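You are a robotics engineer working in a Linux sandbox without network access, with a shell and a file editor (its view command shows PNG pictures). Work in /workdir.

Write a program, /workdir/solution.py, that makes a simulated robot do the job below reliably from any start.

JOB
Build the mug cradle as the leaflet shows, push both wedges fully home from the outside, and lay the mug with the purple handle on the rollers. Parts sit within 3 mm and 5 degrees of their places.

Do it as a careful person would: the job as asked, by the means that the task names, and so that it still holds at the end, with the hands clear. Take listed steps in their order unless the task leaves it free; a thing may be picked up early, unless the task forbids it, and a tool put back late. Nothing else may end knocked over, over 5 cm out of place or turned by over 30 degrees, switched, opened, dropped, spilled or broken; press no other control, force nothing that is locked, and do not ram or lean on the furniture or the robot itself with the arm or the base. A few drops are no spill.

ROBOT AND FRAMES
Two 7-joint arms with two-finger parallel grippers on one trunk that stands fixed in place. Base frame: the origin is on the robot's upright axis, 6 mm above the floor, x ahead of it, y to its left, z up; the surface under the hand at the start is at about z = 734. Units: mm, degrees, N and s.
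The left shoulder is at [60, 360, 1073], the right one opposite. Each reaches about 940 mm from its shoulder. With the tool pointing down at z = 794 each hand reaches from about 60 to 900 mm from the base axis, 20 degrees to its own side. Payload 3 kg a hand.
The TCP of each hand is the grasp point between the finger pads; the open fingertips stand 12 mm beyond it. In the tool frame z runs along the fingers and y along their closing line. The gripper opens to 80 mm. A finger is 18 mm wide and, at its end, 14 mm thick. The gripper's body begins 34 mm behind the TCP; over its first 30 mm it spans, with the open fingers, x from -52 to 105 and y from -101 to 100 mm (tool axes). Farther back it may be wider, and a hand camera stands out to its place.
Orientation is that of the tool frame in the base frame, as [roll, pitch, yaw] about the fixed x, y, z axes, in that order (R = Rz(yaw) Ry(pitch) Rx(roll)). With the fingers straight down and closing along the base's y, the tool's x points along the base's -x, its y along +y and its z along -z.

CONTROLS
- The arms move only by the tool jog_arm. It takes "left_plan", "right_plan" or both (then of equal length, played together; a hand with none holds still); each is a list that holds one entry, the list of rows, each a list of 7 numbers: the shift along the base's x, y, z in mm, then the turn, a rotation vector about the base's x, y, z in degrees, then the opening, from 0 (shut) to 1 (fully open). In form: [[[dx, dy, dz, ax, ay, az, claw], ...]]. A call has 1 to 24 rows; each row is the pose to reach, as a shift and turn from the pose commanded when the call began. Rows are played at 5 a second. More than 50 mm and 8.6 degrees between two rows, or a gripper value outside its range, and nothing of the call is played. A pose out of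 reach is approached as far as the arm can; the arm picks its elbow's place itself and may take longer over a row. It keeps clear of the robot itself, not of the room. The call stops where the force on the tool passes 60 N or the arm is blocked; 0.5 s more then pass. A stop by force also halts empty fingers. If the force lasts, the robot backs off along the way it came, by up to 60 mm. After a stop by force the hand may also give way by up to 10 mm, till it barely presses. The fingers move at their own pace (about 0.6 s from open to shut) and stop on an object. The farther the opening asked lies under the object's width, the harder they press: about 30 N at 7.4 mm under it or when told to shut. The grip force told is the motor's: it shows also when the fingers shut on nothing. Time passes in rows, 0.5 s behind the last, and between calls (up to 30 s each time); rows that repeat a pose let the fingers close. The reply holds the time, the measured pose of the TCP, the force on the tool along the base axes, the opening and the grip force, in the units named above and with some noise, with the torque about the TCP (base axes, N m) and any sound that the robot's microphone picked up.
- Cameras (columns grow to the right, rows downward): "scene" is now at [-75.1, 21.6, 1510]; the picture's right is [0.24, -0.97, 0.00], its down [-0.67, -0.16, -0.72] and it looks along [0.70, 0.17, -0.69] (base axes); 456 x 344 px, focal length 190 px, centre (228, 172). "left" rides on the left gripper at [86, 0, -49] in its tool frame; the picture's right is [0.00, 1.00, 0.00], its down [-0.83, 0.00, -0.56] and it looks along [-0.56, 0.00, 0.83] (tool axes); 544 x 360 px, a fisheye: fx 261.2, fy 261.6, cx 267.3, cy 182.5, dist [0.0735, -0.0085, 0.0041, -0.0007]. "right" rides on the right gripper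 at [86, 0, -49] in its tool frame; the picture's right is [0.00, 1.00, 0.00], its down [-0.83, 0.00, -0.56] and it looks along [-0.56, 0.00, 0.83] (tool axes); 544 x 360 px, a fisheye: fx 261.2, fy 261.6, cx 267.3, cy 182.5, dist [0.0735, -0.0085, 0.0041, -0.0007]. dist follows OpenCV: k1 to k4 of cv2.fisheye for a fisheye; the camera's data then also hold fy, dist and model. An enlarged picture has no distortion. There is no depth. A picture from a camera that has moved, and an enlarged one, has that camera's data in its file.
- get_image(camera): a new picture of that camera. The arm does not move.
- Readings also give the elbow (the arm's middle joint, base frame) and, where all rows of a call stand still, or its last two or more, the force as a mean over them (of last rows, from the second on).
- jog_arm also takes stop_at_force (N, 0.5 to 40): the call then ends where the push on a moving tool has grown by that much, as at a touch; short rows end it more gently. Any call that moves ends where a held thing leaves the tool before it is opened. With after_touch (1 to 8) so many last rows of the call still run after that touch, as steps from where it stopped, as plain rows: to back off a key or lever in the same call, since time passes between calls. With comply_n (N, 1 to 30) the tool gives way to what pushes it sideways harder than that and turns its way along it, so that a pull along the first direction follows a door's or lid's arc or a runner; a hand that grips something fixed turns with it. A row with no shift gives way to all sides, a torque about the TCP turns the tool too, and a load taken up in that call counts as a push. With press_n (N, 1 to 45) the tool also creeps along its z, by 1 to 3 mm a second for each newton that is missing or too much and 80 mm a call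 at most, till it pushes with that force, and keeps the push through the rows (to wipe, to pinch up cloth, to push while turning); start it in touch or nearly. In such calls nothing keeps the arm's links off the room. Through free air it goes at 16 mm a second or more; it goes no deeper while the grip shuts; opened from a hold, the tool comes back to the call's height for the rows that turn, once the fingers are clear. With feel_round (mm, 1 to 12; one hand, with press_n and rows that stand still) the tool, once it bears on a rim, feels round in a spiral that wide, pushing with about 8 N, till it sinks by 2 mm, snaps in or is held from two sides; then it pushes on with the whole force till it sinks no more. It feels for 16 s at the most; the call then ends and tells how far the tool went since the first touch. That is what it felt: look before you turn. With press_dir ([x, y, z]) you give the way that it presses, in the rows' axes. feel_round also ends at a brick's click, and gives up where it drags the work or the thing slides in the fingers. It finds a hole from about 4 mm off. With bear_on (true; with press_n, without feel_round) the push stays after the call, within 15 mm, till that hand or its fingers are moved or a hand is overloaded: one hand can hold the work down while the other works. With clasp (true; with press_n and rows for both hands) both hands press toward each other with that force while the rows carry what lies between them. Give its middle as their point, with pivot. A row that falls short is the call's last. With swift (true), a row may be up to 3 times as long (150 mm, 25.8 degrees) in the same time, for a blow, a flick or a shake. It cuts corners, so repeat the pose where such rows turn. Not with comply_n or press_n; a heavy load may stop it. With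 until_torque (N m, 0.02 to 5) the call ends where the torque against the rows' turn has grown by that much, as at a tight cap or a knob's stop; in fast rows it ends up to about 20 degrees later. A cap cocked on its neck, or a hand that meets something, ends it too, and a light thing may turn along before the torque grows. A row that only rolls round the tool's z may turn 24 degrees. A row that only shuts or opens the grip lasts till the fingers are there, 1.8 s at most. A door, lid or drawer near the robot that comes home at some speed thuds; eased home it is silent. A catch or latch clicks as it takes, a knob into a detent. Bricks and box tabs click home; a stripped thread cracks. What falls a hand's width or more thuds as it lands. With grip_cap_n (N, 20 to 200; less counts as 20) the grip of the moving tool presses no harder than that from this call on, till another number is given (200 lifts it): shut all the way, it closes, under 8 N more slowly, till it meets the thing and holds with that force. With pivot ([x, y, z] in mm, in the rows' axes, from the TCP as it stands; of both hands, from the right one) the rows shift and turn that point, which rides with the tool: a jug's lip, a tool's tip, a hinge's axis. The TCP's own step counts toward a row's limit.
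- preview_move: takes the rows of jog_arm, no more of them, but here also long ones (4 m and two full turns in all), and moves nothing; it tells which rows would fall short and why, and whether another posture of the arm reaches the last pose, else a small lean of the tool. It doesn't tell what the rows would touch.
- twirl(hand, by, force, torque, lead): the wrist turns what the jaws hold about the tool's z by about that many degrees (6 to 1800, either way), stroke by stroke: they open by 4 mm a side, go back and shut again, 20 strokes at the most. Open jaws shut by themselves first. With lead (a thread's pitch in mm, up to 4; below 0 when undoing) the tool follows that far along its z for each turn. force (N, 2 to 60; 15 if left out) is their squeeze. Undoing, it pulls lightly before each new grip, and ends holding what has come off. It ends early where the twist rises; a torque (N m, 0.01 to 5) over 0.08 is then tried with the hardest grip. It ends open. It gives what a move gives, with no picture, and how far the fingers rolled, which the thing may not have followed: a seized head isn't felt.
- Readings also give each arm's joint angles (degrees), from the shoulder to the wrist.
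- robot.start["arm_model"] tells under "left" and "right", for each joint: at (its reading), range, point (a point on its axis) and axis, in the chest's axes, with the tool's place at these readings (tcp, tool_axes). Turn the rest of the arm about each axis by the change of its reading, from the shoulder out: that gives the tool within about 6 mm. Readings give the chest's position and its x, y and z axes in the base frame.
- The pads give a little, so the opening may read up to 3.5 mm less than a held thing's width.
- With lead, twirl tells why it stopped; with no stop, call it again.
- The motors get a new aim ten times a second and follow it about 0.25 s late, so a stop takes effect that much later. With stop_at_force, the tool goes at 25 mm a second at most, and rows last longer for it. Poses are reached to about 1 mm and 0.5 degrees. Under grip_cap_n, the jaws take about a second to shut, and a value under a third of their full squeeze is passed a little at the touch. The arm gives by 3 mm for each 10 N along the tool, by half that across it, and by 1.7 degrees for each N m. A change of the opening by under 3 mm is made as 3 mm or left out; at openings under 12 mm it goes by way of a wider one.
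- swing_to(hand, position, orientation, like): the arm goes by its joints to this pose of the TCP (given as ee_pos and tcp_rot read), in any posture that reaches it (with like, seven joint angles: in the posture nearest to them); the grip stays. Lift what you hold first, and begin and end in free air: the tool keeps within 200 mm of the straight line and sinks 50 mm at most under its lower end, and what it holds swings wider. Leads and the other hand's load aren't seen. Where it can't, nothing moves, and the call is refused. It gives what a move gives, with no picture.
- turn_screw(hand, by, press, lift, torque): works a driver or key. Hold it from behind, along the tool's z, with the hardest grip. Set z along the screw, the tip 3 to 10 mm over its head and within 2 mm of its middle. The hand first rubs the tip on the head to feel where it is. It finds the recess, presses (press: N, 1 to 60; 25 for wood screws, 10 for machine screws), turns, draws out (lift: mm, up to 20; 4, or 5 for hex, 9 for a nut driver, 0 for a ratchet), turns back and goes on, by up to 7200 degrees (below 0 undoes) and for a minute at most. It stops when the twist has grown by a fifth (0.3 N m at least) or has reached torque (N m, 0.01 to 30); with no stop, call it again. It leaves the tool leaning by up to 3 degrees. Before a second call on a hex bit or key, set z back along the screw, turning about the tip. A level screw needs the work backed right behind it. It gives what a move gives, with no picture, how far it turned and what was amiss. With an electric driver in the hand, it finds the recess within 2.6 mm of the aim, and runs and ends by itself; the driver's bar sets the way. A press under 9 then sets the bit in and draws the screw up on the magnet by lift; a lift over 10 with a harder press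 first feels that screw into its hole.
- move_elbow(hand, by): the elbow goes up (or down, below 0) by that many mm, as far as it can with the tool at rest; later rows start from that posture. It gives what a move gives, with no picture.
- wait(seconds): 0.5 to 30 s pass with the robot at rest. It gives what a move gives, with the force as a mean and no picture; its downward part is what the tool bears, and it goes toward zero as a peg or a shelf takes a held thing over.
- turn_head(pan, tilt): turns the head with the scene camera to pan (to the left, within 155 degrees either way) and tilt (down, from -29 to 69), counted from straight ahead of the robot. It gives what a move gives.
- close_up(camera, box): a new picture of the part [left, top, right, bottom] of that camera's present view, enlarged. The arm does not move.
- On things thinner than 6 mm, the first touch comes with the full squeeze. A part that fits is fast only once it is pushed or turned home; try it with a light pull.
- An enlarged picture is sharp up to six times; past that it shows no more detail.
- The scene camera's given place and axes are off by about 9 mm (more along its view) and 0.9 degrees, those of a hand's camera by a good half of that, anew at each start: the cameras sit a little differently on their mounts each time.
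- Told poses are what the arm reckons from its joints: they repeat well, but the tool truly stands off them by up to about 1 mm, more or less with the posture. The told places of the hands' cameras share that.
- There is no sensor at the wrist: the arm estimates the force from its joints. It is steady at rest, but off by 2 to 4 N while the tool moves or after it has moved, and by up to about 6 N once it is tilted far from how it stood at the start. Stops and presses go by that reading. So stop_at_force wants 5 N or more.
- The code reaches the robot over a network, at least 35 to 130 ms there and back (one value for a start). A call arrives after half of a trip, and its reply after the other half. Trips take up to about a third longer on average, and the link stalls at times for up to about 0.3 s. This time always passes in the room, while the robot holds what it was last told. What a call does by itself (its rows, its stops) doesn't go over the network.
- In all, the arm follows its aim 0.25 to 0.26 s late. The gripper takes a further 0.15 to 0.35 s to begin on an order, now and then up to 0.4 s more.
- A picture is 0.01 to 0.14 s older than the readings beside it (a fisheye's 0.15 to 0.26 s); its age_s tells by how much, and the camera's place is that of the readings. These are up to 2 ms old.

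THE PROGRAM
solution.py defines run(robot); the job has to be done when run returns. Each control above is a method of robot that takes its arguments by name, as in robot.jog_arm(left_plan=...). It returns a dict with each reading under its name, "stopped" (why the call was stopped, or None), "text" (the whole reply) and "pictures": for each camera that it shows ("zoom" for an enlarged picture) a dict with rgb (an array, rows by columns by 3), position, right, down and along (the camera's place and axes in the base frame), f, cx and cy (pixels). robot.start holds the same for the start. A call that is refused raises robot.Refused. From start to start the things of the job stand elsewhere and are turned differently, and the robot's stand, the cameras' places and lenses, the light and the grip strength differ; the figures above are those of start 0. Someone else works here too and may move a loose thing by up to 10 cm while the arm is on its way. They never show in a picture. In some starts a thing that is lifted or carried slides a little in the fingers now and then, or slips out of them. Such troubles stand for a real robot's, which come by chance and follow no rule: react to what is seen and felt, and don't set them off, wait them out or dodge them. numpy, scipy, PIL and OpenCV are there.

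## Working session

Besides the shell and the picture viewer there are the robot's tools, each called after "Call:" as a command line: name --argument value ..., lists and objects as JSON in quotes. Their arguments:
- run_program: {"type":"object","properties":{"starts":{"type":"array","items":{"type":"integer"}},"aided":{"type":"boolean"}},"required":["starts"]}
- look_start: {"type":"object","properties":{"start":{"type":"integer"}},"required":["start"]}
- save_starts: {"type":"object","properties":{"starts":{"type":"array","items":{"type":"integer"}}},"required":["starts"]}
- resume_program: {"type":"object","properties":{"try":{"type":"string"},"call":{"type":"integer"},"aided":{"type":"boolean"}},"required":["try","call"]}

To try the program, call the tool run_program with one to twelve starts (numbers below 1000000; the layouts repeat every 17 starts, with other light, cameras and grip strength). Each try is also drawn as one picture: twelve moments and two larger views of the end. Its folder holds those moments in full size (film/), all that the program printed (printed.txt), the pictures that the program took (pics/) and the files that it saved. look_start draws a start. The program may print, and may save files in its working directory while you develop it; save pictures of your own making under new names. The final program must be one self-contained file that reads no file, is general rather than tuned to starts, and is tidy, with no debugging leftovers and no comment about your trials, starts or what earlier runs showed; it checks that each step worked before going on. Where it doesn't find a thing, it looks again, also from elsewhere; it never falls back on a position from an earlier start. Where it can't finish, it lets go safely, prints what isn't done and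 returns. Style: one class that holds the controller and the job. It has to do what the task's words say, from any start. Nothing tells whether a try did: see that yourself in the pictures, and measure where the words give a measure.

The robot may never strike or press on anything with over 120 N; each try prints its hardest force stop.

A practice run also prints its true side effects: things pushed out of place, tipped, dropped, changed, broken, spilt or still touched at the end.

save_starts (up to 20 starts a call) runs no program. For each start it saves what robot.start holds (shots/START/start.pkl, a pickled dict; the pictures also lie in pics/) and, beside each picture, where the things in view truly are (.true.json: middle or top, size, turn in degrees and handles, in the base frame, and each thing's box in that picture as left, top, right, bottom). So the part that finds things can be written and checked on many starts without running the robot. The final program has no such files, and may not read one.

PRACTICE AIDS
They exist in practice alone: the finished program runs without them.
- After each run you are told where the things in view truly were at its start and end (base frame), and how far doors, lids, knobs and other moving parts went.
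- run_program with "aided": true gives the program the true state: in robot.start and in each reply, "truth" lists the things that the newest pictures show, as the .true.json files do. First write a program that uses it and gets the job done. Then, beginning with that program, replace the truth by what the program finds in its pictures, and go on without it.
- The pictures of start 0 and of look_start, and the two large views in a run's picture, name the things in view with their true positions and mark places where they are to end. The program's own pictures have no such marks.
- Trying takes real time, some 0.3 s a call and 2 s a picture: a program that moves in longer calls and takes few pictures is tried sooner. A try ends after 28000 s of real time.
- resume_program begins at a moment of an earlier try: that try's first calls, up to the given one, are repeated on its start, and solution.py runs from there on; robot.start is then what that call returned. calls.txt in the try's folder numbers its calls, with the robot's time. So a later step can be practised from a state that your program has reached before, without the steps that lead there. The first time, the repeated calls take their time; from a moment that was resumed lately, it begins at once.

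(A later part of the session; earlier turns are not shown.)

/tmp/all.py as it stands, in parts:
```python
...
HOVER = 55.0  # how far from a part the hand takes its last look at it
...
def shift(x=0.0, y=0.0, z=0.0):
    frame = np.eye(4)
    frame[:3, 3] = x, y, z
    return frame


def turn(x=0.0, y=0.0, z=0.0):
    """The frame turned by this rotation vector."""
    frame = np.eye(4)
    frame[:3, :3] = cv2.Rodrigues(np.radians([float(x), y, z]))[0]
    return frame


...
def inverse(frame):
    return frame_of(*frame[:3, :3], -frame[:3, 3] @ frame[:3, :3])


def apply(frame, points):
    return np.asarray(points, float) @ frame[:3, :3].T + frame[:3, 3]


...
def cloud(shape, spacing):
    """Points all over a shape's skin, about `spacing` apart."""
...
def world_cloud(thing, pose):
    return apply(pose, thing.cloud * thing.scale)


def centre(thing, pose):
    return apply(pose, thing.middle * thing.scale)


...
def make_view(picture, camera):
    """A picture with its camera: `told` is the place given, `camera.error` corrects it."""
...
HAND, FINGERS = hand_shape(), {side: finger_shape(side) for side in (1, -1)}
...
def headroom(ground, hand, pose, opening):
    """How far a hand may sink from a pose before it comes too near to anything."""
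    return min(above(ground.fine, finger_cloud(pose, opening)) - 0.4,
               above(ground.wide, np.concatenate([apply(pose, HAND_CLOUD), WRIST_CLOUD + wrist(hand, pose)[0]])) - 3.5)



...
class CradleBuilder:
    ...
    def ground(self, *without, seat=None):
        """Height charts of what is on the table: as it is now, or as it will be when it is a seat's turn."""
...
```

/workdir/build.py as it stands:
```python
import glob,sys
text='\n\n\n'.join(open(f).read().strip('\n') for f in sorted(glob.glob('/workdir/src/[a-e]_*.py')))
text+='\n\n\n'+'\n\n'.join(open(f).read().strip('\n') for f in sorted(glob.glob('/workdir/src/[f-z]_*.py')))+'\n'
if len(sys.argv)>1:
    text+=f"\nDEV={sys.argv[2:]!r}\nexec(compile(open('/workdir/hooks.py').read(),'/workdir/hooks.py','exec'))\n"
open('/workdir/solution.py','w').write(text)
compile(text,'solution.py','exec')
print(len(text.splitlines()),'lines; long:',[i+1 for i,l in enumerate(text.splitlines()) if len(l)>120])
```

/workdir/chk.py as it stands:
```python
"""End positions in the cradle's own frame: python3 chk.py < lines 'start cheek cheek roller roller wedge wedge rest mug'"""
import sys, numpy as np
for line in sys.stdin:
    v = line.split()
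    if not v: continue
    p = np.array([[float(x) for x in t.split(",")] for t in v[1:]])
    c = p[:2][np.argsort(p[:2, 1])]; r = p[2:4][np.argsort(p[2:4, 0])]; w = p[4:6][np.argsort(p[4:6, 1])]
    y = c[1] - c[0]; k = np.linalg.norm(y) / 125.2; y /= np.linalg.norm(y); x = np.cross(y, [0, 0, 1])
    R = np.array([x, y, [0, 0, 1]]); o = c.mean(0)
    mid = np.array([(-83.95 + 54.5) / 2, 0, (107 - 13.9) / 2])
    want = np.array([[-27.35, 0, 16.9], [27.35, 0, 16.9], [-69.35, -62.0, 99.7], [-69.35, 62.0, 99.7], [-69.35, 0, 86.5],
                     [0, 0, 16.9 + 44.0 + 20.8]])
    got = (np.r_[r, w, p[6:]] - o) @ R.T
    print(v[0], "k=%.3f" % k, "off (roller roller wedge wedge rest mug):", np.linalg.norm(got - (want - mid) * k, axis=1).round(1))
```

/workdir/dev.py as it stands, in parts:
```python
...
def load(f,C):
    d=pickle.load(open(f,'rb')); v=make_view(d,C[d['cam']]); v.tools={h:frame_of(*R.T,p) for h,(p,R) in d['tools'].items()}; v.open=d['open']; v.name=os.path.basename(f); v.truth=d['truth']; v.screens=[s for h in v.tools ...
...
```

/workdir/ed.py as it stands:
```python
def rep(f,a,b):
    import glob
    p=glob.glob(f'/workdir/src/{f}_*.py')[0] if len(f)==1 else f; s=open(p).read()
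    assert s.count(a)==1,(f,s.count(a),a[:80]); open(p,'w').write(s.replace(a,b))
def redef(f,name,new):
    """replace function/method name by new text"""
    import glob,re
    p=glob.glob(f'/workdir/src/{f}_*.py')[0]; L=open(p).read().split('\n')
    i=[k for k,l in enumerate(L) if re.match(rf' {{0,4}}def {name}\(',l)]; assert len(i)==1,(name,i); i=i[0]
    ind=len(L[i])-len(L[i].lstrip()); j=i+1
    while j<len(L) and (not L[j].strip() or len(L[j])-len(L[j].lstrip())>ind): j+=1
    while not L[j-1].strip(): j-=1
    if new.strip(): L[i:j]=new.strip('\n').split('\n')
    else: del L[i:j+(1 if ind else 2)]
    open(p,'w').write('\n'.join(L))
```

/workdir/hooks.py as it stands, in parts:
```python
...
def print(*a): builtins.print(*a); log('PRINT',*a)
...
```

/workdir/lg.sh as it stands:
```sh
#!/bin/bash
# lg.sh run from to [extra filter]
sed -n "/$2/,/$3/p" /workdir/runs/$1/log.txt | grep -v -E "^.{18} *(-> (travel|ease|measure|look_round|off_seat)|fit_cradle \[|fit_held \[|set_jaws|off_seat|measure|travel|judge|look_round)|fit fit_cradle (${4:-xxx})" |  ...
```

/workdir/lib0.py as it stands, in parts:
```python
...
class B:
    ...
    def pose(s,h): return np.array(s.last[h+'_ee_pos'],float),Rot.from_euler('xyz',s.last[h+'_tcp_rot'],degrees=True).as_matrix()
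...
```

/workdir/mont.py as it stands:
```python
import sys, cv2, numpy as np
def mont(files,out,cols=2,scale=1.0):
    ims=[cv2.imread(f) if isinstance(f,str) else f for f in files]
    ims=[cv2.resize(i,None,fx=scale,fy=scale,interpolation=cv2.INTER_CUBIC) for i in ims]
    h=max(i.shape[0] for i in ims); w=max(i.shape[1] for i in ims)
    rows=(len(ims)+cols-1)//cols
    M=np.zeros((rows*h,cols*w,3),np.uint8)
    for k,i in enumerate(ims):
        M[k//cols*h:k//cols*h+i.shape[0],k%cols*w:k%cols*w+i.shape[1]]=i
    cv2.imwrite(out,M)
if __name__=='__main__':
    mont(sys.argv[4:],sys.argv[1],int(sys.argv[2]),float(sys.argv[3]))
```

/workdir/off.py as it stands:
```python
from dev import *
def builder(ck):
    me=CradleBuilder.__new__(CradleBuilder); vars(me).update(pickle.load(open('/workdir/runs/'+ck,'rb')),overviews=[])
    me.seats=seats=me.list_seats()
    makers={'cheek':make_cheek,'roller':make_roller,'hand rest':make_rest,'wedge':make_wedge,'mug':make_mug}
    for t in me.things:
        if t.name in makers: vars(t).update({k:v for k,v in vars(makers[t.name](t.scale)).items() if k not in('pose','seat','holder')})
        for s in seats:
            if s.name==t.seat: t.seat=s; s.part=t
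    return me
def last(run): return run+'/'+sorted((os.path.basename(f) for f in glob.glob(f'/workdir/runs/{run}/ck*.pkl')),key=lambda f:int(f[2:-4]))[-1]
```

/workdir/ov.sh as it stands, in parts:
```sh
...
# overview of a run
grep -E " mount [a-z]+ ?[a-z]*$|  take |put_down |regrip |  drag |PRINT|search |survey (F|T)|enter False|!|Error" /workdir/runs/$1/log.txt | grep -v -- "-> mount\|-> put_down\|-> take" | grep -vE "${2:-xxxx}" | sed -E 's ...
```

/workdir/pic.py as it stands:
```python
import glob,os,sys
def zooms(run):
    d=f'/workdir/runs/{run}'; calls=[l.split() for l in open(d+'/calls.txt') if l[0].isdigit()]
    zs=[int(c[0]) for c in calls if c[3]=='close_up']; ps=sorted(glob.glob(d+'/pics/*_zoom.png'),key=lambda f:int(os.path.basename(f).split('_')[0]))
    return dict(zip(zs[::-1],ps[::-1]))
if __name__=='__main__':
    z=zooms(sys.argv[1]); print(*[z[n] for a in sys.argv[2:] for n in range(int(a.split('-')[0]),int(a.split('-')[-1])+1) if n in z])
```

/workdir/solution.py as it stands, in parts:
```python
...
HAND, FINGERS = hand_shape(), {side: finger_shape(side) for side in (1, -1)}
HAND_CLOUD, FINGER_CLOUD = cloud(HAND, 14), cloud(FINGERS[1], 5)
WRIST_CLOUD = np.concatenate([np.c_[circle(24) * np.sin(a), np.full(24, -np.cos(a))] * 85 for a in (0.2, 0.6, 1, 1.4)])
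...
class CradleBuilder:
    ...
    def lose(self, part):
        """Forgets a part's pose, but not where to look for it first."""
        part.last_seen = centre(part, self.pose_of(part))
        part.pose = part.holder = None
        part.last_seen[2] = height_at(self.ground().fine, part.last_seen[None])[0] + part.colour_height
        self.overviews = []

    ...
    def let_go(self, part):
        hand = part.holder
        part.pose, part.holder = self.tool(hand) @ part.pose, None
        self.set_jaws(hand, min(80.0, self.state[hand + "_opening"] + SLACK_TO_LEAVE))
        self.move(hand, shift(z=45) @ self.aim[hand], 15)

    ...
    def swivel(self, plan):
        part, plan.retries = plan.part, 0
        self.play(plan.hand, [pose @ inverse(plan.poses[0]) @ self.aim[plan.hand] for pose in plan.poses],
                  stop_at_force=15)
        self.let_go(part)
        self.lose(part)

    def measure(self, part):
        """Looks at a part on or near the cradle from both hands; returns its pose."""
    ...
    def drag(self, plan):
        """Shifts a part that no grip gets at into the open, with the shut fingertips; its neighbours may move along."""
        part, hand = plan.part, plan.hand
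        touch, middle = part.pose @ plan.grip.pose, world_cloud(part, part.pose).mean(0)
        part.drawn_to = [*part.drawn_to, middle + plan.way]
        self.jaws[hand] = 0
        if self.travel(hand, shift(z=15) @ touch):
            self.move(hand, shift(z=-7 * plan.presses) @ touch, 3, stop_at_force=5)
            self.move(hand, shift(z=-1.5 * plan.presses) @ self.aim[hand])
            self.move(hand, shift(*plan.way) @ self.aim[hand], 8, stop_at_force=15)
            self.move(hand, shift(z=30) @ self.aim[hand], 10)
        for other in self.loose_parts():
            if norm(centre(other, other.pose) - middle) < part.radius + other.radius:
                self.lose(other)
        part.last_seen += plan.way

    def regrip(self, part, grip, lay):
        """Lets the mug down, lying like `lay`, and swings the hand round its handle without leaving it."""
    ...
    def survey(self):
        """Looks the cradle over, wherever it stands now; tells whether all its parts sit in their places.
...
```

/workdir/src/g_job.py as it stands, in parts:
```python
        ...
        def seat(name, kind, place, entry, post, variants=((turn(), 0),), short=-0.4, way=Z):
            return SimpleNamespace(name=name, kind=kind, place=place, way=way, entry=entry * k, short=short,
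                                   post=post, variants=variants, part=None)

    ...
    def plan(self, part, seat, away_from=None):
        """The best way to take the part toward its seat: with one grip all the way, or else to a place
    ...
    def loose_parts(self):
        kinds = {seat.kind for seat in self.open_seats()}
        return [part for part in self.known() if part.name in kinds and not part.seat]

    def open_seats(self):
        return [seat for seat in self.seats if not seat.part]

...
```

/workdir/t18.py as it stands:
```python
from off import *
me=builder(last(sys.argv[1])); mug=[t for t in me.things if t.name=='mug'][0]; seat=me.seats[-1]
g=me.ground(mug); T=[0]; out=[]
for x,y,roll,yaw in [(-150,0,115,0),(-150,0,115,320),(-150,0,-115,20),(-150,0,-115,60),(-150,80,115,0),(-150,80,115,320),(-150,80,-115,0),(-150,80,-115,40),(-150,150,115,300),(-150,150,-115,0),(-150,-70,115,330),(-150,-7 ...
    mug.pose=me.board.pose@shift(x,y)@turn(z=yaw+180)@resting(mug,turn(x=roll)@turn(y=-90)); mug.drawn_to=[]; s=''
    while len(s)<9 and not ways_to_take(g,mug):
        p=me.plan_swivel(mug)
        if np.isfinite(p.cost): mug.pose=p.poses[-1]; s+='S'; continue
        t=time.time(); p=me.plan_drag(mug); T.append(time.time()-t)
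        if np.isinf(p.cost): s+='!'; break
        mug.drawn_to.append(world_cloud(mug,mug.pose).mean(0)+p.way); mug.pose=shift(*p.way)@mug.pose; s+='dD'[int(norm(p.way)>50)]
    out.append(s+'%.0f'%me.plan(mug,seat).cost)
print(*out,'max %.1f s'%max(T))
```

```bash
cd /workdir && awk '($1>=412 && $1<=422) || ($1>=564 && $1<=634)' runs/054_start435/log.txt | grep -E "fit_cradle wedge|recheck wedge <|search|PRINT" | sed -E 's/^ *([0-9]+) +[0-9.]+ +[0-9]+ +/\1 /; s/  +/ /g; s/fit fit_cradle //; s/ d \[.*//; s/ z\[[^]]*\]//' | grep -v "^6[01]" | grep -v best_of | cut -c1-120; echo; awk '($1>=317 && $1<=340)' runs/054_start432/log.txt | grep -E "fit_cradle wedge" | sed -E 's/^ *([0-9]+) +[0-9.]+ +[0-9]+ +/\1 /; s/  +/ /g; s/fit fit_cradle //; s/ d \[.*//; s/ z\[[^]]*\]//'; ls runs/054_start435/ov | grep -E "^05[67]"
```

```text
414 PRINT mug: the mug has slipped out of the fingers
564 wedge <[761.1 -40.2 868.7] x90> sup 0.71/35 |err [-1. -0.2 -0.1] yaw -92.0 tilt 0
564 wedge <[758.9 95.1 868.7] x-89> sup 0.35/23 |err [ -1. -25.8 -0.1] yaw 84.0 tilt 0
571 wedge <[761. -40.3 868.7] x91> sup 0.73/43 |err [-1. -0.2 -0.1] yaw -92.0 tilt 0
571 wedge <[759.2 95. 868.6] x-89> sup 0.32/24 |err [ -0.8 -26. -0.2] yaw 84.0 tilt 0
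577 wedge <[761.2 -40.6 868.8] x91> sup 0.00/0 |err [-0.9 -0.6 -0. ] yaw -92.0 tilt 0
577 wedge <[758.9 94.4 868.6] x-89> sup 0.15/8 |err [ -1.1 -26.7 -0.2] yaw 84.0 tilt 0
577 PRINT left wedge: it does not sit in its place
583 wedge <[760.7 -40.6 868.4] x91> sup 0.93/56 |err [-1.3 -0.6 -0.3] yaw -92.0 tilt 0
589 search 0.89 wedge <[759.8 119.8 867.7] x-96> sup 1.00/305 |err [-0.7 -1.1 -1. ] yaw 84.0 tilt 0 cpu 7
591 fit recheck wedge <[759.8 120. 868.6] x-96> sup 1.00/107 |err [-0.7 -0.9 -0.2] yaw 84.0 tilt 0
624 wedge <[761.3 -40.1 868.5] x91> sup 0.00/0 |err [-0.8 -0.1 -0.3] yaw -92.0 tilt 0
624 wedge <[759.3 94.5 868.1] x-89> sup 0.99/109 |err [-0.6 -0.5 -0.7] yaw 91.0 tilt 0
631 wedge <[760.9 -40.7 868.5] x91> sup 0.95/57 |err [-1.2 -0.7 -0.2] yaw -92.0 tilt 0
631 wedge <[759. 94.6 868.3] x-89> sup 0.93/70 |err [-1. -0.4 -0.4] yaw 91.0 tilt 0
633 PRINT The cradle is built and the mug lies on it.

327 wedge <[746.1 -66.3 847.1] x84> sup 0.96/72 |err [-0.4 -0.5 -1.1] yaw -96.0 tilt 0
327 wedge <[759.9 63.9 847.5] x-96> sup 0.50/25 |err [ 0.4 -0.9 -0.7] yaw 84.0 tilt 0
0560_fit_cradle_base.jpg
0564_fit_cradle_base.jpg
0571_fit_cradle_base.jpg
0577_fit_cradle_base.jpg
```

```bash
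cd /workdir && awk '($1>=400 && $1<=564)' runs/054_start435/log.txt | grep -E "fit_cradle wedge" | sed -E 's/^ *([0-9]+) +[0-9.]+ +[0-9]+ +/\1 /; s/  +/ /g; s/fit fit_cradle //; s/ d \[.*//; s/ z\[[^]]*\]//' | head -8; python3 - <<'E'
import pickle,glob
from dev import *
for f in sorted(glob.glob('runs/054_start435/ov/0[45]*search*.pkl')):
    T=pickle.load(open(f,'rb'))['truth']; print(f[-20:],[(u['name'][-5:],np.round(u['centre']).astype(int).tolist(),u['yaw']) for u in T if 'wedge' in u['name'] or 'blank' in u['name']])
E
```

```text
423 wedge <[760.1 -41.5 868.5] x91> sup 0.63/33 |err [-0.9 0.5 -0.3] yaw -89.0 tilt 0
423 wedge <[758. 94.3 868.3] x-89> sup 0.90/64 |err [-0.9 0.4 -0.4] yaw 91.0 tilt 0
546 wedge <[761.7 -40.1 868.6] x91> sup 0.76/19 |err [-0.3 -0.1 -0.2] yaw -92.0 tilt 0
546 wedge <[759.4 95.1 868.6] x-89> sup 0.57/8 |err [ -0.5 -25.9 -0.1] yaw 85.0 tilt 0
553 wedge <[761. -40.4 868.7] x90> sup 0.78/32 |err [-1. -0.4 -0.1] yaw -92.0 tilt 0
553 wedge <[758.8 95.1 868.6] x-89> sup 0.26/14 |err [ -1.1 -25.8 -0.2] yaw 85.0 tilt 0
556 wedge <[761. -40.2 868.7] x91> sup 0.67/29 |err [-1. -0.2 -0.1] yaw -92.0 tilt 0
556 wedge <[759.1 95.1 868.5] x-89> sup 0.20/12 |err [ -0.9 -25.9 -0.2] yaw 85.0 tilt 0
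/0405_search_mug.pkl [('wedge', [761, -37, 879], -89.0), ('wedge', [759, 90, 879], 91.0), ('andle', [663, -96, 806], -28.0)]
/0429_search_mug.pkl [('wedge', [761, -37, 879], -89.0), ('wedge', [759, 89, 879], 91.0), ('andle', [700, -68, 810], -132.0)]
/0445_search_mug.pkl [('wedge', [762, -35, 879], -93.0), ('wedge', [760, 117, 879], 85.0), ('andle', [665, -119, 790], -59.0)]
/0457_search_mug.pkl [('wedge', [762, -35, 879], -93.0), ('wedge', [760, 117, 879], 85.0), ('andle', [678, -89, 790], -58.0)]
/0468_search_mug.pkl [('wedge', [762, -35, 879], -93.0), ('wedge', [760, 117, 879], 85.0), ('andle', [665, -58, 790], -58.0)]
/0479_search_mug.pkl [('wedge', [762, -35, 879], -93.0), ('wedge', [760, 117, 879], 85.0), ('andle', [665, -26, 790], -58.0)]
/0493_search_mug.pkl [('wedge', [762, -35, 879], -93.0), ('wedge', [760, 117, 879], 85.0), ('andle', [665, 6, 790], -54.0)]
/0509_search_mug.pkl [('wedge', [762, -35, 879], -93.0), ('wedge', [760, 117, 879], 85.0), ('andle', [636, 113, 787], 11.0)]
/0531_search_mug.pkl [('wedge', [762, -35, 879], -93.0), ('wedge', [760, 116, 879], 85.0), ('andle', [703, 224, 806], -62.0)]
589_search_wedge.pkl [('wedge', [762, -35, 879], -92.0), ('wedge', [760, 116, 879], 84.0), ('andle', [831, 29, 861], -19.0)]
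```

```bash
cd /workdir && W=190 ./lg.sh 054_start435 "^ 429 .*plan_swivel" "^ 440 " | grep -v -E "lose|let_go|recheck right" | head -22; python3 mont.py /tmp/m.jpg 4 0.65 $(python3 pic.py 054_start435 425-427 433 441)
```

```text
429 plan_swivel mug
429 -> plan_swivel plan(right,9,cost 3.4,place <[ 639.9 -199.7 799.3] x108 z[0.95, 0.3, -0.0]>) cpu 0.4
429 take right mug ns
429 park left
430 play left 14 [0.0, -0.7, -0.42] [-0.14, -0.04, -0.1] F [0.3, -2.0, -0.4] open 79.9 j [-43 -28 21]
432 play right 7 [-0.5, 0.01, -0.68] [0.07, 0.2, 0.17] F [-1.2, -1.4, -0.2] open 25.7 j [ 5 34 22]
433 fit recheck mug <[652.8 -49. 800. ] x48 z[0.74, -0.67, -0.0]> sup 0.96/216 |err [0.1 0.2 0.9] yaw -132.0 tilt 90 d [ 0.7 0.4 -0.1 -0.1 0. -0.1] 
434 play right 2 [0.17, -0.06, 0.13] [-0.27, 0.09, 0.15] F [-0.4, -1.7, -0.7] open 25.7 j [ 9 38 19]
435 play right 2 [0.02, 0.05, 1.51] [-0.37, -0.16, 0.09] F [-0.9, -3.3, 1.7] open 25.7 j [11 42 18]
436 play right 3 [-1.19, -1.27, -0.44] [-0.03, 0.14, -0.03] F [-3.0, -3.2, 1.1] open 10.1 j [10 42 18]
436 swivel plan(right,9,cost 3.4,place <[ 639.9 -199.7 799.3] x108 z[0.95, 0.3, -0.0]>)
437 play right 21 [0.49, 0.22, -0.31] [0.26, 0.23, 0.03] F [0.1, 1.8, 0.6] open 10.1 j [-31 47 48]
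438 play right 3 [0.44, 0.05, -0.22] [0.21, 0.08, -0.03] F [-0.3, -0.3, 0.3] open 18.0 j [-31 47 48]
439 play right 5 [-0.09, 0.04, -0.15] [0.15, 0.06, -0.02] F [-0.5, -0.9, -1.7] open 18.0 j [-34 43 51]
439 -> advance None cpu 5.5
439 advance mug
439 find_missing mug
439 find mug
439 examine mug [ 680.2 -166.9 828.5] 0
439 face right arr(8, 3) 17.3 78 270
440 play right 17 [0.13, 0.14, -0.21] [-0.21, 0.04, -0.13] F [0.4, -0.1, 0.2] open 79.2 j [ 2 38 22]
```

View /tmp/m.jpg

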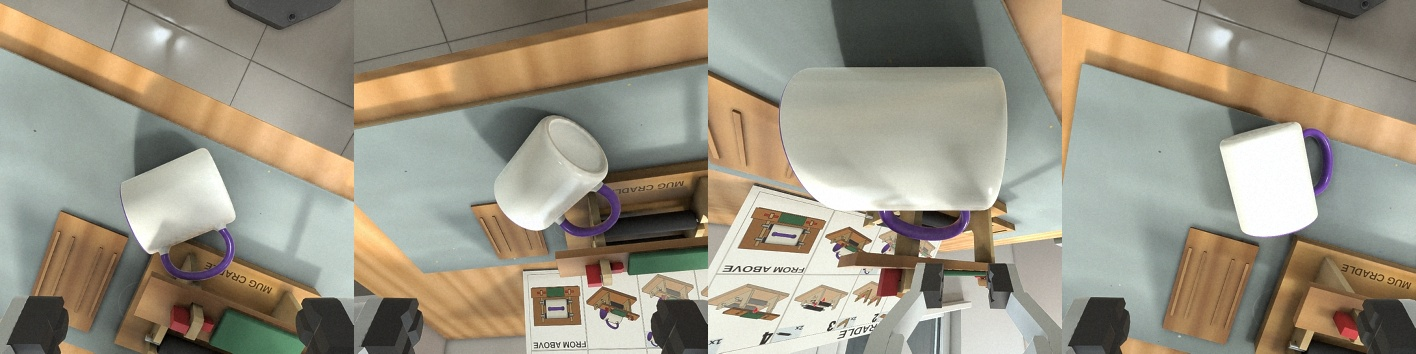

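```bash
cd /workdir && grep -E "^ (429|433) " runs/054_start435/log.txt | grep -E "search" | cut -c1-200; cat > t19.py <<'E'
from off import *
from pic import zooms
from scipy.spatial import cKDTree
import json
me=builder('054_start435/'+[os.path.basename(f) for f in sorted(glob.glob('runs/054_start435/ck3*.pkl'))][-1]); mug=[t for t in me.things if t.name=='mug'][0]
print([s.name for s in me.open_seats()])
z=zooms('054_start435'); d=json.load(open(z[433][:-4]+'.json')); d['rgb']=cv2.imread(z[433]); v=make_view(d,me.cameras['right'])
hover=v.told@inverse(me.cameras['right'].mount); g=mug.tows[9]; mug.pose=hover@shift(z=HOVER)@inverse(g.pose); print(mug.pose[:3].round(2))
G=me.ground(mug); pivot=shift(*centre(mug,mug.pose)); H=cloud(HAND,4)
C=np.concatenate([apply(t.pose,cloud(t.solid,2)*t.scale) for t in me.things if t.seat]); tree=cKDTree(C)
def rep(T): 
    dd,i=tree.query(apply(T,H)); return '%.0f/%.0f'%(headroom(G,'right',T,25),dd.min())
print(*[rep(hover@shift(z=s)) for s in np.linspace(0,55,12)])
P=[pivot@shift(x,y)@turn(z=a)@inverse(pivot)@mug.pose for x,y,a in np.linspace(0,[-20,-100,60],21)]; print(P[-1][:3,3])
print(*[rep(p@g.pose) for p in P]); print(*['%.0f'%tree.query(world_cloud(mug,p))[0].min() for p in P])
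E
python3 t19.py
```

```text
 429  697.9   727         search 0.73 mug <[652.6 -49.3 799.7] x48 z[0.74, -0.67, -0.0]> sup 0.91/413 |err [-0.1 -0.2  0.6] yaw -132.0 tilt 90 cpu 5
['mug']
[[  0.58  -0.35   0.74 652.19]
 [  0.63  -0.39  -0.67 -49.1 ]
 [  0.52   0.85  -0.01 799.3 ]]
102/53 98/48 93/43 36/38 32/33 28/28 24/23 19/18 15/13 11/8 6/3 2/1
[ 639.61 -199.52  799.3 ]
2/1 2/1 2/1 2/2 2/4 2/6 2/6 2/8 55/11 55/13 55/16 55/19 55/21 55/24 55/26 55/27 55/29 55/30 55/32 55/33 55/35
3 5 8 12 16 18 19 20 21 22 24 26 28 31 35 38 43 47 51 55 60
```

```bash
cd /workdir && cat > t17.py <<'E'
from off import *
import dev, re
from scipy.spatial import cKDTree
seen={}
for d in sorted(glob.glob('runs/0[345]*_start*')):
    s=int(d.split('start')[1])%17; cks=sorted(glob.glob(d+'/ck*.pkl'),key=lambda f:int(re.findall(r'ck(\d+)',f)[0]))
    if len(cks)>=8: seen[s]=cks
old=cloud(HAND,14); new=cloud(HAND,float(sys.argv[1])); new=np.concatenate([new[new[:,2]>-112],old[old[:,2]<=-112]])
F=cloud(HAND,3); F=F[F[:,2]>-105]; print(len(old),len(new),cKDTree(old).query(F)[0].max(),cKDTree(new).query(F)[0].max())
gse=cv2.getStructuringElement; K=[13]; cv2.getStructuringElement=lambda a,b:gse(a,(K[0],K[0]) if b[0]>3 else b); T=[0,0]
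for s,cks in sorted(seen.items()):
    row=''
    for ck in cks[:8]:
        me=builder(ck[5:]); seat=me.open_seats()[0]; c=[]
        for i,dev.HAND_CLOUD,K[0] in ((0,old,13),(1,new,int(sys.argv[2]))):
            t=time.time(); c.append(min([me.plan(p,seat).cost for p in me.loose_parts() if p.name==seat.kind],default=-1)); T[i]+=time.time()-t
        if not abs(c[0]-c[1])<.25: row+=' %s %.1f/%.1f;'%(seat.name,*c)
    if row: print('%2d %3.0f'%(s,me.base.pose[0,3]),row,flush=True)
print(T)
E
(timeout 570 python3 t17.py 8 11 > /tmp/a.txt &  timeout 570 python3 t17.py 9 13 > /tmp/b.txt; wait); cat /tmp/a.txt /tmp/b.txt
```

```text
722 1548 14.283462571997708 8.947125617089483
 1 765  hand rest 1.1/0.0;
 2 778  hand rest 1.0/0.1;
 4 775  rear roller 6.4/5.4; front roller 5.7/6.1; hand rest 4.1/0.1;
 7 808  hand rest 1.9/1.3;
14 747  mug 9.1/8.2;
16 823  hand rest 1.7/1.9;
[92.93130540847778, 118.74073576927185]
722 1309 14.283462571997708 9.474664736053612
 4 775  front roller 5.7/8.1;
 9 779  rear roller 2.7/4.3; front roller 1.4/1.9;
16 823  rear roller 2.5/3.4; hand rest 1.7/1.9;
[93.40249872207642, 112.54450678825378]
```

```bash
cd /workdir && python3 - <<'E'
from ed import *
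rep('d','cloud(HAND, 14)','cloud(HAND, 9)')
rep('g','''        part.last_seen += plan.way
''','''        part.last_seen += plan.way
        self.survey()
''')
rep('g','''                  stop_at_force=15)
        self.let_go(part)
        self.lose(part)
''','''                  stop_at_force=15)
        self.let_go(part)
        self.lose(part)
        self.survey()
''')
E
mv drops.txt drops.mug; python3 t18.py 051_start50001; python3 lint.py; python3 build.py; grep -n -A46 "def plan_swivel" solution.py | tail -30
```

```text
DdS14 DDS16 DDS15 Dd15 dS14 DS14 DDdS15 d16 dS14 d15 dd19 DS15 S8 max 5.8 s
UNDEF side top
UNDEF a top
unused: ['__init__']
1899 lines; long: []
1462-    def plan_drag(self, part):
1463-        """The hand, the touch and the shift that bring a part into the open, at once or when repeated."""
1464-        def is_shut_in(step):
1465-            return not ways_to_take(ground, copy_of(part, pose=shift(*step) @ part.pose, grips=part.grips + part.tows))
1466-
1467-        ground, middle = self.ground(part), world_cloud(part, part.pose).mean(0)
1468-        options, best = [], SimpleNamespace(part=part, cost=np.inf)
1469-        foremost = self.board.front + (35 if part.heavy else 10)
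1470-        for grips, directions, presses in (option for option in drags(ground, part) if option[0]):
1471-            touched = copy_of(part, grips=grips, presses=presses)
1472-            costs = take_costs(ground, touched, False)
1473-            for way in (direction * length for direction in directions for length in DRAGS):
1474-                poses = [shift(*way * share) @ part.pose for share in np.linspace(0, 1, 7)]
1475-                caught, (x, y, _) = snags(ground, part, poses), apply(inverse(self.board.pose), middle + way)
1476-                if max(caught) < caught[0] + 0.02 and (x < 0 if way[0] > 0 else x > foremost):
1477-                    cost = np.hypot(x + 140, y / 4) / 40 + norm(way) / 30 + 20 * caught[-1]
1478-                    cost += sum(takewhile(bool, ((4 - times) * is_shut_in(times * way) for times in (1, 2, 3))))
1479-                    cost += 3 * sum(norm(middle + way - goal) < 25 for goal in part.drawn_to)
1480-                    options.append((cost, way, touched, costs))
1481-        for cost, way, touched, costs in sorted(options, key=lambda option: option[0]):
1482-            if cost + np.min(list(costs.values())) < best.cost:
1483-                plan = cheapest(ground, touched, [shift(*way * s) @ part.pose for s in (1, 0.6, 0.3)], costs, False)
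1484-                plan = copy_of(plan, part=part, action=self.drag, way=way, presses=touched.presses)
1485-                plan.cost += cost
1486-                best = min(best, plan, key=lambda option: option.cost)
1487-        return best
1488-
1489-    # ------------------------------------------------------------ handling
1490-
1491-    def recheck(self, hand, part):
```

Call:
run_program --starts '[60014,60019,60020,60022,60026,60016]'

```text
start 60014: the program ran to its end; ended at 825 s after 508 calls; force stops 0; side effects: none; picture: runs/055_start60014/film.png
truly, at the start (base frame, mm): cradle cheek middle [765.0, 345.0, 813.0], turned -83.0 degrees; rubber roller middle [814.0, -32.0, 763.0], turned 7.0 degrees; locking wedge middle [689.0, 375.0, 757.0], turned 67.0 degrees; cradle cheek middle [772.0, 286.0, 813.0], turned -83.0 degrees; rubber roller middle [820.0, -84.0, 763.0], turned 7.0 degrees; locking wedge middle [581.0, -75.0, 739.0], turned 120.0 degrees; hand rest middle [640.0, 106.0, 754.0], turned -81.0 degrees; blank mug with a purple handle middle [848.0, 488.0, 795.0], turned 127.0 degrees; roller rest middle [817.0, -58.0, 750.0], turned -83.0 degrees; cradle base middle [775.0, 122.0, 757.0], turned -83.0 degrees; cradle parts board middle [739.0, 117.0, 741.0], turned -83.0 degrees; mug cradle leaflet middle [1048.0, 38.0, 867.0], turned -80.0 degrees
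truly, at the end (base frame, mm): cradle cheek middle [766.0, 185.0, 815.0], turned -83.0 degrees; rubber roller middle [759.0, 121.0, 784.0], turned 96.0 degrees; locking wedge middle [725.0, 52.0, 868.0], turned -84.0 degrees; cradle cheek middle [780.0, 58.0, 815.0], turned -84.0 degrees; rubber roller middle [816.0, 127.0, 784.0], turned 96.0 degrees; locking wedge middle [710.0, 178.0, 868.0], turned 97.0 degrees; hand rest middle [717.0, 115.0, 856.0], turned -84.0 degrees; blank mug with a purple handle middle [788.0, 122.0, 850.0], turned -174.0 degrees
left wedge: the wedge has slipped out of the fingers
left wedge: the wedge has slipped out of the fingers
The cradle is built and the mug lies on it.

start 60019: the program ran to its end; ended at 775 s after 462 calls; force stops 0; side effects: none; picture: runs/055_start60019/film.png
truly, at the start (base frame, mm): cradle cheek middle [782.0, 299.0, 811.0], turned -86.0 degrees; rubber roller middle [812.0, -62.0, 763.0], turned 4.0 degrees; cradle cheek middle [786.0, 242.0, 811.0], turned -86.0 degrees; rubber roller middle [816.0, -116.0, 763.0], turned 4.0 degrees; locking wedge middle [591.0, -103.0, 758.0], turned -9.0 degrees; hand rest middle [638.0, 75.0, 755.0], turned -84.0 degrees; blank mug with a purple handle middle [637.0, 371.0, 794.0], turned -15.0 degrees; roller rest middle [814.0, -89.0, 751.0], turned -86.0 degrees; slotted block middle [798.0, 271.0, 755.0], turned -86.0 degrees
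truly, at the end (base frame, mm): cradle cheek middle [773.0, 146.0, 813.0], turned -86.0 degrees; rubber roller middle [765.0, 83.0, 784.0], turned 94.0 degrees; locking wedge middle [720.0, 141.0, 864.0], turned 94.0 degrees; cradle cheek middle [782.0, 23.0, 813.0], turned -86.0 degrees; rubber roller middle [819.0, 87.0, 784.0], turned 94.0 degrees; locking wedge middle [729.0, 20.0, 864.0], turned -86.0 degrees; hand rest middle [724.0, 81.0, 853.0], turned -86.0 degrees; blank mug with a purple handle middle [792.0, 85.0, 847.0], turned 158.0 degrees
front roller: the roller has slipped out of the fingers
mug: the mug has slipped out of the fingers
The cradle is built and the mug lies on it.

start 60020: the program ran to its end; ended at 615 s after 420 calls; force stops 0; side effects: none; picture: runs/055_start60020/film.png
truly, at the start (base frame, mm): cradle cheek middle [830.0, 249.0, 824.0], turned -89.0 degrees; rubber roller middle [878.0, -127.0, 775.0], turned -172.0 degrees; locking wedge middle [601.0, 221.0, 763.0], turned -37.0 degrees; cradle cheek middle [831.0, 190.0, 824.0], turned -89.0 degrees; rubber roller middle [840.0, -182.0, 774.0], turned 1.0 degrees; locking wedge middle [597.0, 88.0, 757.0], turned -99.0 degrees; hand rest middle [680.0, 26.0, 766.0], turned -87.0 degrees; blank mug with a purple handle middle [846.0, 378.0, 806.0], turned 68.0 degrees
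truly, at the end (base frame, mm): cradle cheek middle [813.0, 91.0, 826.0], turned -89.0 degrees; rubber roller middle [801.0, 26.0, 796.0], turned -89.0 degrees; locking wedge middle [758.0, -36.0, 879.0], turned -90.0 degrees; cradle cheek middle [814.0, -36.0, 826.0], turned -90.0 degrees; rubber roller middle [856.0, 27.0, 796.0], turned 90.0 degrees; locking wedge middle [758.0, 90.0, 879.0], turned 90.0 degrees; hand rest middle [758.0, 27.0, 867.0], turned -89.0 degrees; blank mug with a purple handle middle [828.0, 28.0, 861.0], turned -158.0 degrees
hand rest: the hand rest has slipped out of the fingers
left wedge: the wedge has slipped out of the fingers
The cradle is built and the mug lies on it.

start 60022: the program ran to its end; ended at 624 s after 405 calls; force stops 0; side effects: none; picture: runs/055_start60022/film.png
truly, at the start (base frame, mm): cradle cheek middle [786.0, 311.0, 821.0], turned -83.0 degrees; rubber roller middle [917.0, -147.0, 770.0], turned -171.0 degrees; locking wedge middle [613.0, 294.0, 769.0], turned 76.0 degrees; cradle cheek middle [793.0, 255.0, 821.0], turned -83.0 degrees; rubber roller middle [841.0, -110.0, 774.0], turned 7.0 degrees; locking wedge middle [638.0, -135.0, 769.0], turned 99.0 degrees; hand rest middle [660.0, 78.0, 766.0], turned -81.0 degrees; blank mug with a purple handle middle [690.0, 419.0, 804.0], turned 176.0 degrees; slotted block middle [803.0, 285.0, 767.0], turned -83.0 degrees
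truly, at the end (base frame, mm): cradle cheek middle [786.0, 154.0, 823.0], turned -83.0 degrees; rubber roller middle [781.0, 92.0, 795.0], turned -83.0 degrees; locking wedge middle [733.0, 147.0, 873.0], turned 97.0 degrees; cradle cheek middle [800.0, 35.0, 823.0], turned -83.0 degrees; rubber roller middle [833.0, 100.0, 795.0], turned 97.0 degrees; locking wedge middle [747.0, 28.0, 873.0], turned -83.0 degrees; hand rest middle [740.0, 88.0, 862.0], turned -83.0 degrees; blank mug with a purple handle middle [807.0, 97.0, 857.0], turned -173.0 degrees
right wedge: it does not sit in its place
The cradle is built and the mug lies on it.

start 60026: the program ran to its end; ended at 489 s after 353 calls; force stops 0; side effects: none; picture: runs/055_start60026/film.png
truly, at the start (base frame, mm): cradle cheek middle [846.0, 231.0, 819.0], turned -91.0 degrees; rubber roller middle [842.0, -158.0, 771.0], turned -1.0 degrees; locking wedge middle [729.0, 158.0, 766.0], turned 97.0 degrees; cradle cheek middle [844.0, 174.0, 819.0], turned -91.0 degrees; rubber roller middle [841.0, -218.0, 771.0], turned -1.0 degrees; locking wedge middle [814.0, -257.0, 766.0], turned -36.0 degrees; hand rest middle [685.0, 6.0, 763.0], turned -89.0 degrees; blank mug with a purple handle middle [706.0, 318.0, 801.0], turned -103.0 degrees
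truly, at the end (base frame, mm): cradle cheek middle [823.0, 64.0, 820.0], turned -91.0 degrees; rubber roller middle [809.0, 3.0, 792.0], turned 89.0 degrees; locking wedge middle [770.0, 65.0, 872.0], turned 89.0 degrees; cradle cheek middle [820.0, -58.0, 821.0], turned -91.0 degrees; rubber roller middle [863.0, 2.0, 792.0], turned 89.0 degrees; locking wedge middle [767.0, -57.0, 872.0], turned -91.0 degrees; hand rest middle [768.0, 4.0, 860.0], turned -91.0 degrees; blank mug with a purple handle middle [836.0, 3.0, 855.0], turned -173.0 degrees
The cradle is built and the mug lies on it.

start 60016: the program ran to its end; ended at 574 s after 398 calls; force stops 0; side effects: none; picture: runs/055_start60016/film.png
truly, at the start (base frame, mm): cradle cheek middle [818.0, 291.0, 805.0], turned -89.0 degrees; rubber roller middle [827.0, -88.0, 758.0], turned 1.0 degrees; locking wedge middle [629.0, 216.0, 752.0], turned 77.0 degrees; cradle cheek middle [818.0, 234.0, 805.0], turned -89.0 degrees; rubber roller middle [827.0, -143.0, 758.0], turned 1.0 degrees; locking wedge middle [663.0, -112.0, 752.0], turned -63.0 degrees; hand rest middle [667.0, 67.0, 749.0], turned -87.0 degrees; blank mug with a purple handle middle [679.0, 381.0, 788.0], turned -57.0 degrees; roller rest middle [827.0, -115.0, 745.0], turned -89.0 degrees; cradle parts board middle [768.0, 68.0, 736.0], turned -89.0 degrees; cradle base middle [804.0, 68.0, 751.0], turned -89.0 degrees
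truly, at the end (base frame, mm): cradle cheek middle [800.0, 130.0, 807.0], turned -89.0 degrees; rubber roller middle [843.0, 70.0, 778.0], turned 91.0 degrees; locking wedge middle [746.0, 128.0, 859.0], turned 91.0 degrees; cradle cheek middle [803.0, 6.0, 807.0], turned -89.0 degrees; rubber roller middle [789.0, 68.0, 778.0], turned 91.0 degrees; locking wedge middle [748.0, 6.0, 859.0], turned -90.0 degrees; hand rest middle [748.0, 67.0, 847.0], turned -89.0 degrees; blank mug with a purple handle middle [816.0, 68.0, 842.0], turned 38.0 degrees
The cradle is built and the mug lies on it.
```

```bash
cd /workdir && python3 chk.py <<'E'
60014 766,185,815 780,58,815 759,121,784 816,127,784 725,52,868 710,178,868 717,115,856 788,122,850
60019 773,146,813 782,23,813 765,83,784 819,87,784 720,141,864 729,20,864 724,81,853 792,85,847
60020 813,91,826 814,-36,826 801,26,796 856,27,796 758,-36,879 758,90,879 758,27,867 828,28,861
60022 786,154,823 800,35,823 781,92,795 833,100,795 733,147,873 747,28,873 740,88,862 807,97,857
60026 823,64,820 820,-58,821 809,3,792 863,2,792 770,65,872 767,-57,872 768,4,860 836,3,855
60016 800,130,807 803,6,807 843,70,778 789,68,778 746,128,859 748,6,859 748,67,847 816,68,842
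E
for d in runs/055_start*; do ls $d/pics/*zoom*.png | tail -2 | head -1; done > /tmp/l; python3 mont.py /tmp/m.jpg 3 0.7 $(cat /tmp/l); python3 - <<'E'
from pic import zooms
z=zooms('055_start60022'); print([n for n in sorted(z) if 225<n<330])
E
```

```text
60014 k=1.021 off (roller roller wedge wedge rest mug): [1.7 1.1 1.4 1.4 0.7 1.4]
60019 k=0.985 off (roller roller wedge wedge rest mug): [0.6 0.6 1.6 1.6 0.8 0.8]
60020 k=1.014 off (roller roller wedge wedge rest mug): [1.4 0.9 1.1 1.  0.5 0.9]
60022 k=0.957 off (roller roller wedge wedge rest mug): [1.2 0.9 2.  1.5 1.4 0.9]
60026 k=0.975 off (roller roller wedge wedge rest mug): [0.5 0.7 1.4 0.4 0.9 0.3]
60016 k=0.991 off (roller roller wedge wedge rest mug): [0.5 1.1 1.3 0.7 0.8 0.4]
[226, 227, 231, 236, 240, 241, 242, 244, 245, 247, 248, 251, 252, 255, 256, 258, 263, 269, 270, 271, 274, 275, 277, 278, 281, 282, 291, 292, 296, 298, 300, 309, 310, 312, 317, 323, 324, 325, 327, 328]
```

View /tmp/m.jpg

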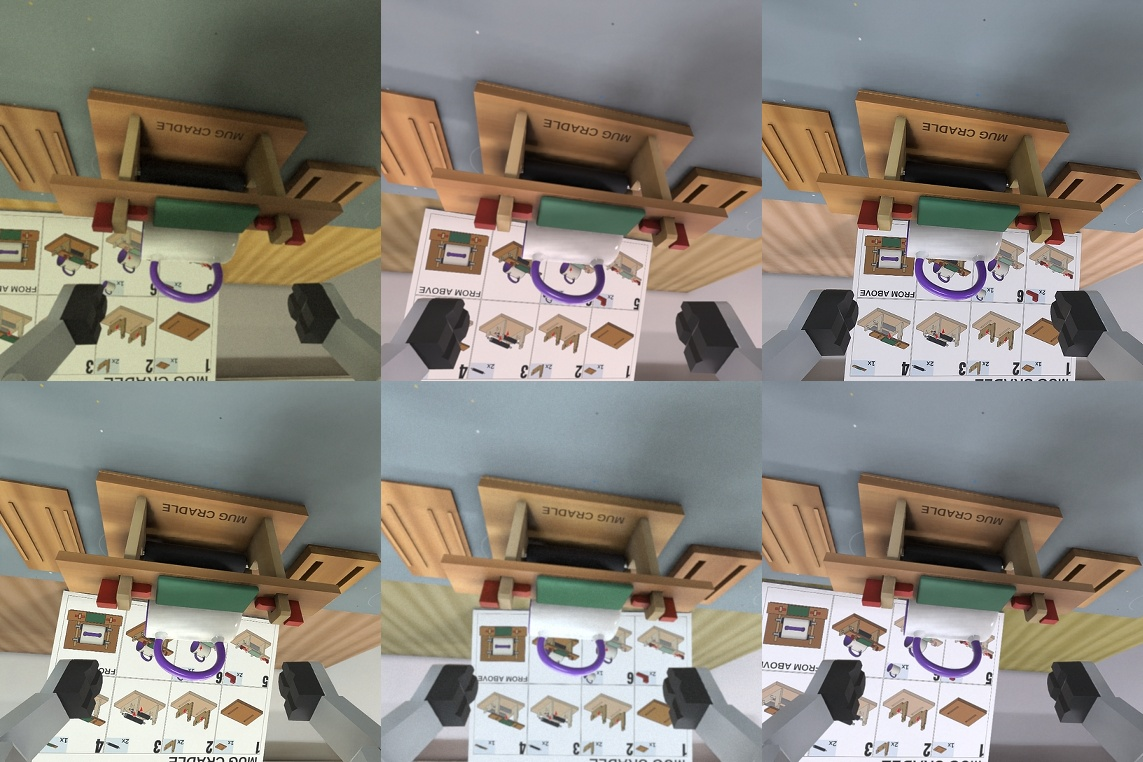

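```bash
cd /workdir && cp solution.py old/solution_v19.py; python3 mont.py /tmp/m.jpg 4 0.6 $(python3 pic.py 055_start60022 291-292 309-310); sed -n 283,291p runs/055_start60022/calls.txt | tr '\n' ';'
```

```text
283 409.8 s jog_arm;284 411.4 s jog_arm;285 414.8 s jog_arm;286 415.8 s jog_arm;287 417.6 s jog_arm;288 423.6 s jog_arm;289 425.2 s jog_arm;290 426.8 s jog_arm;291 426.9 s close_up;
```

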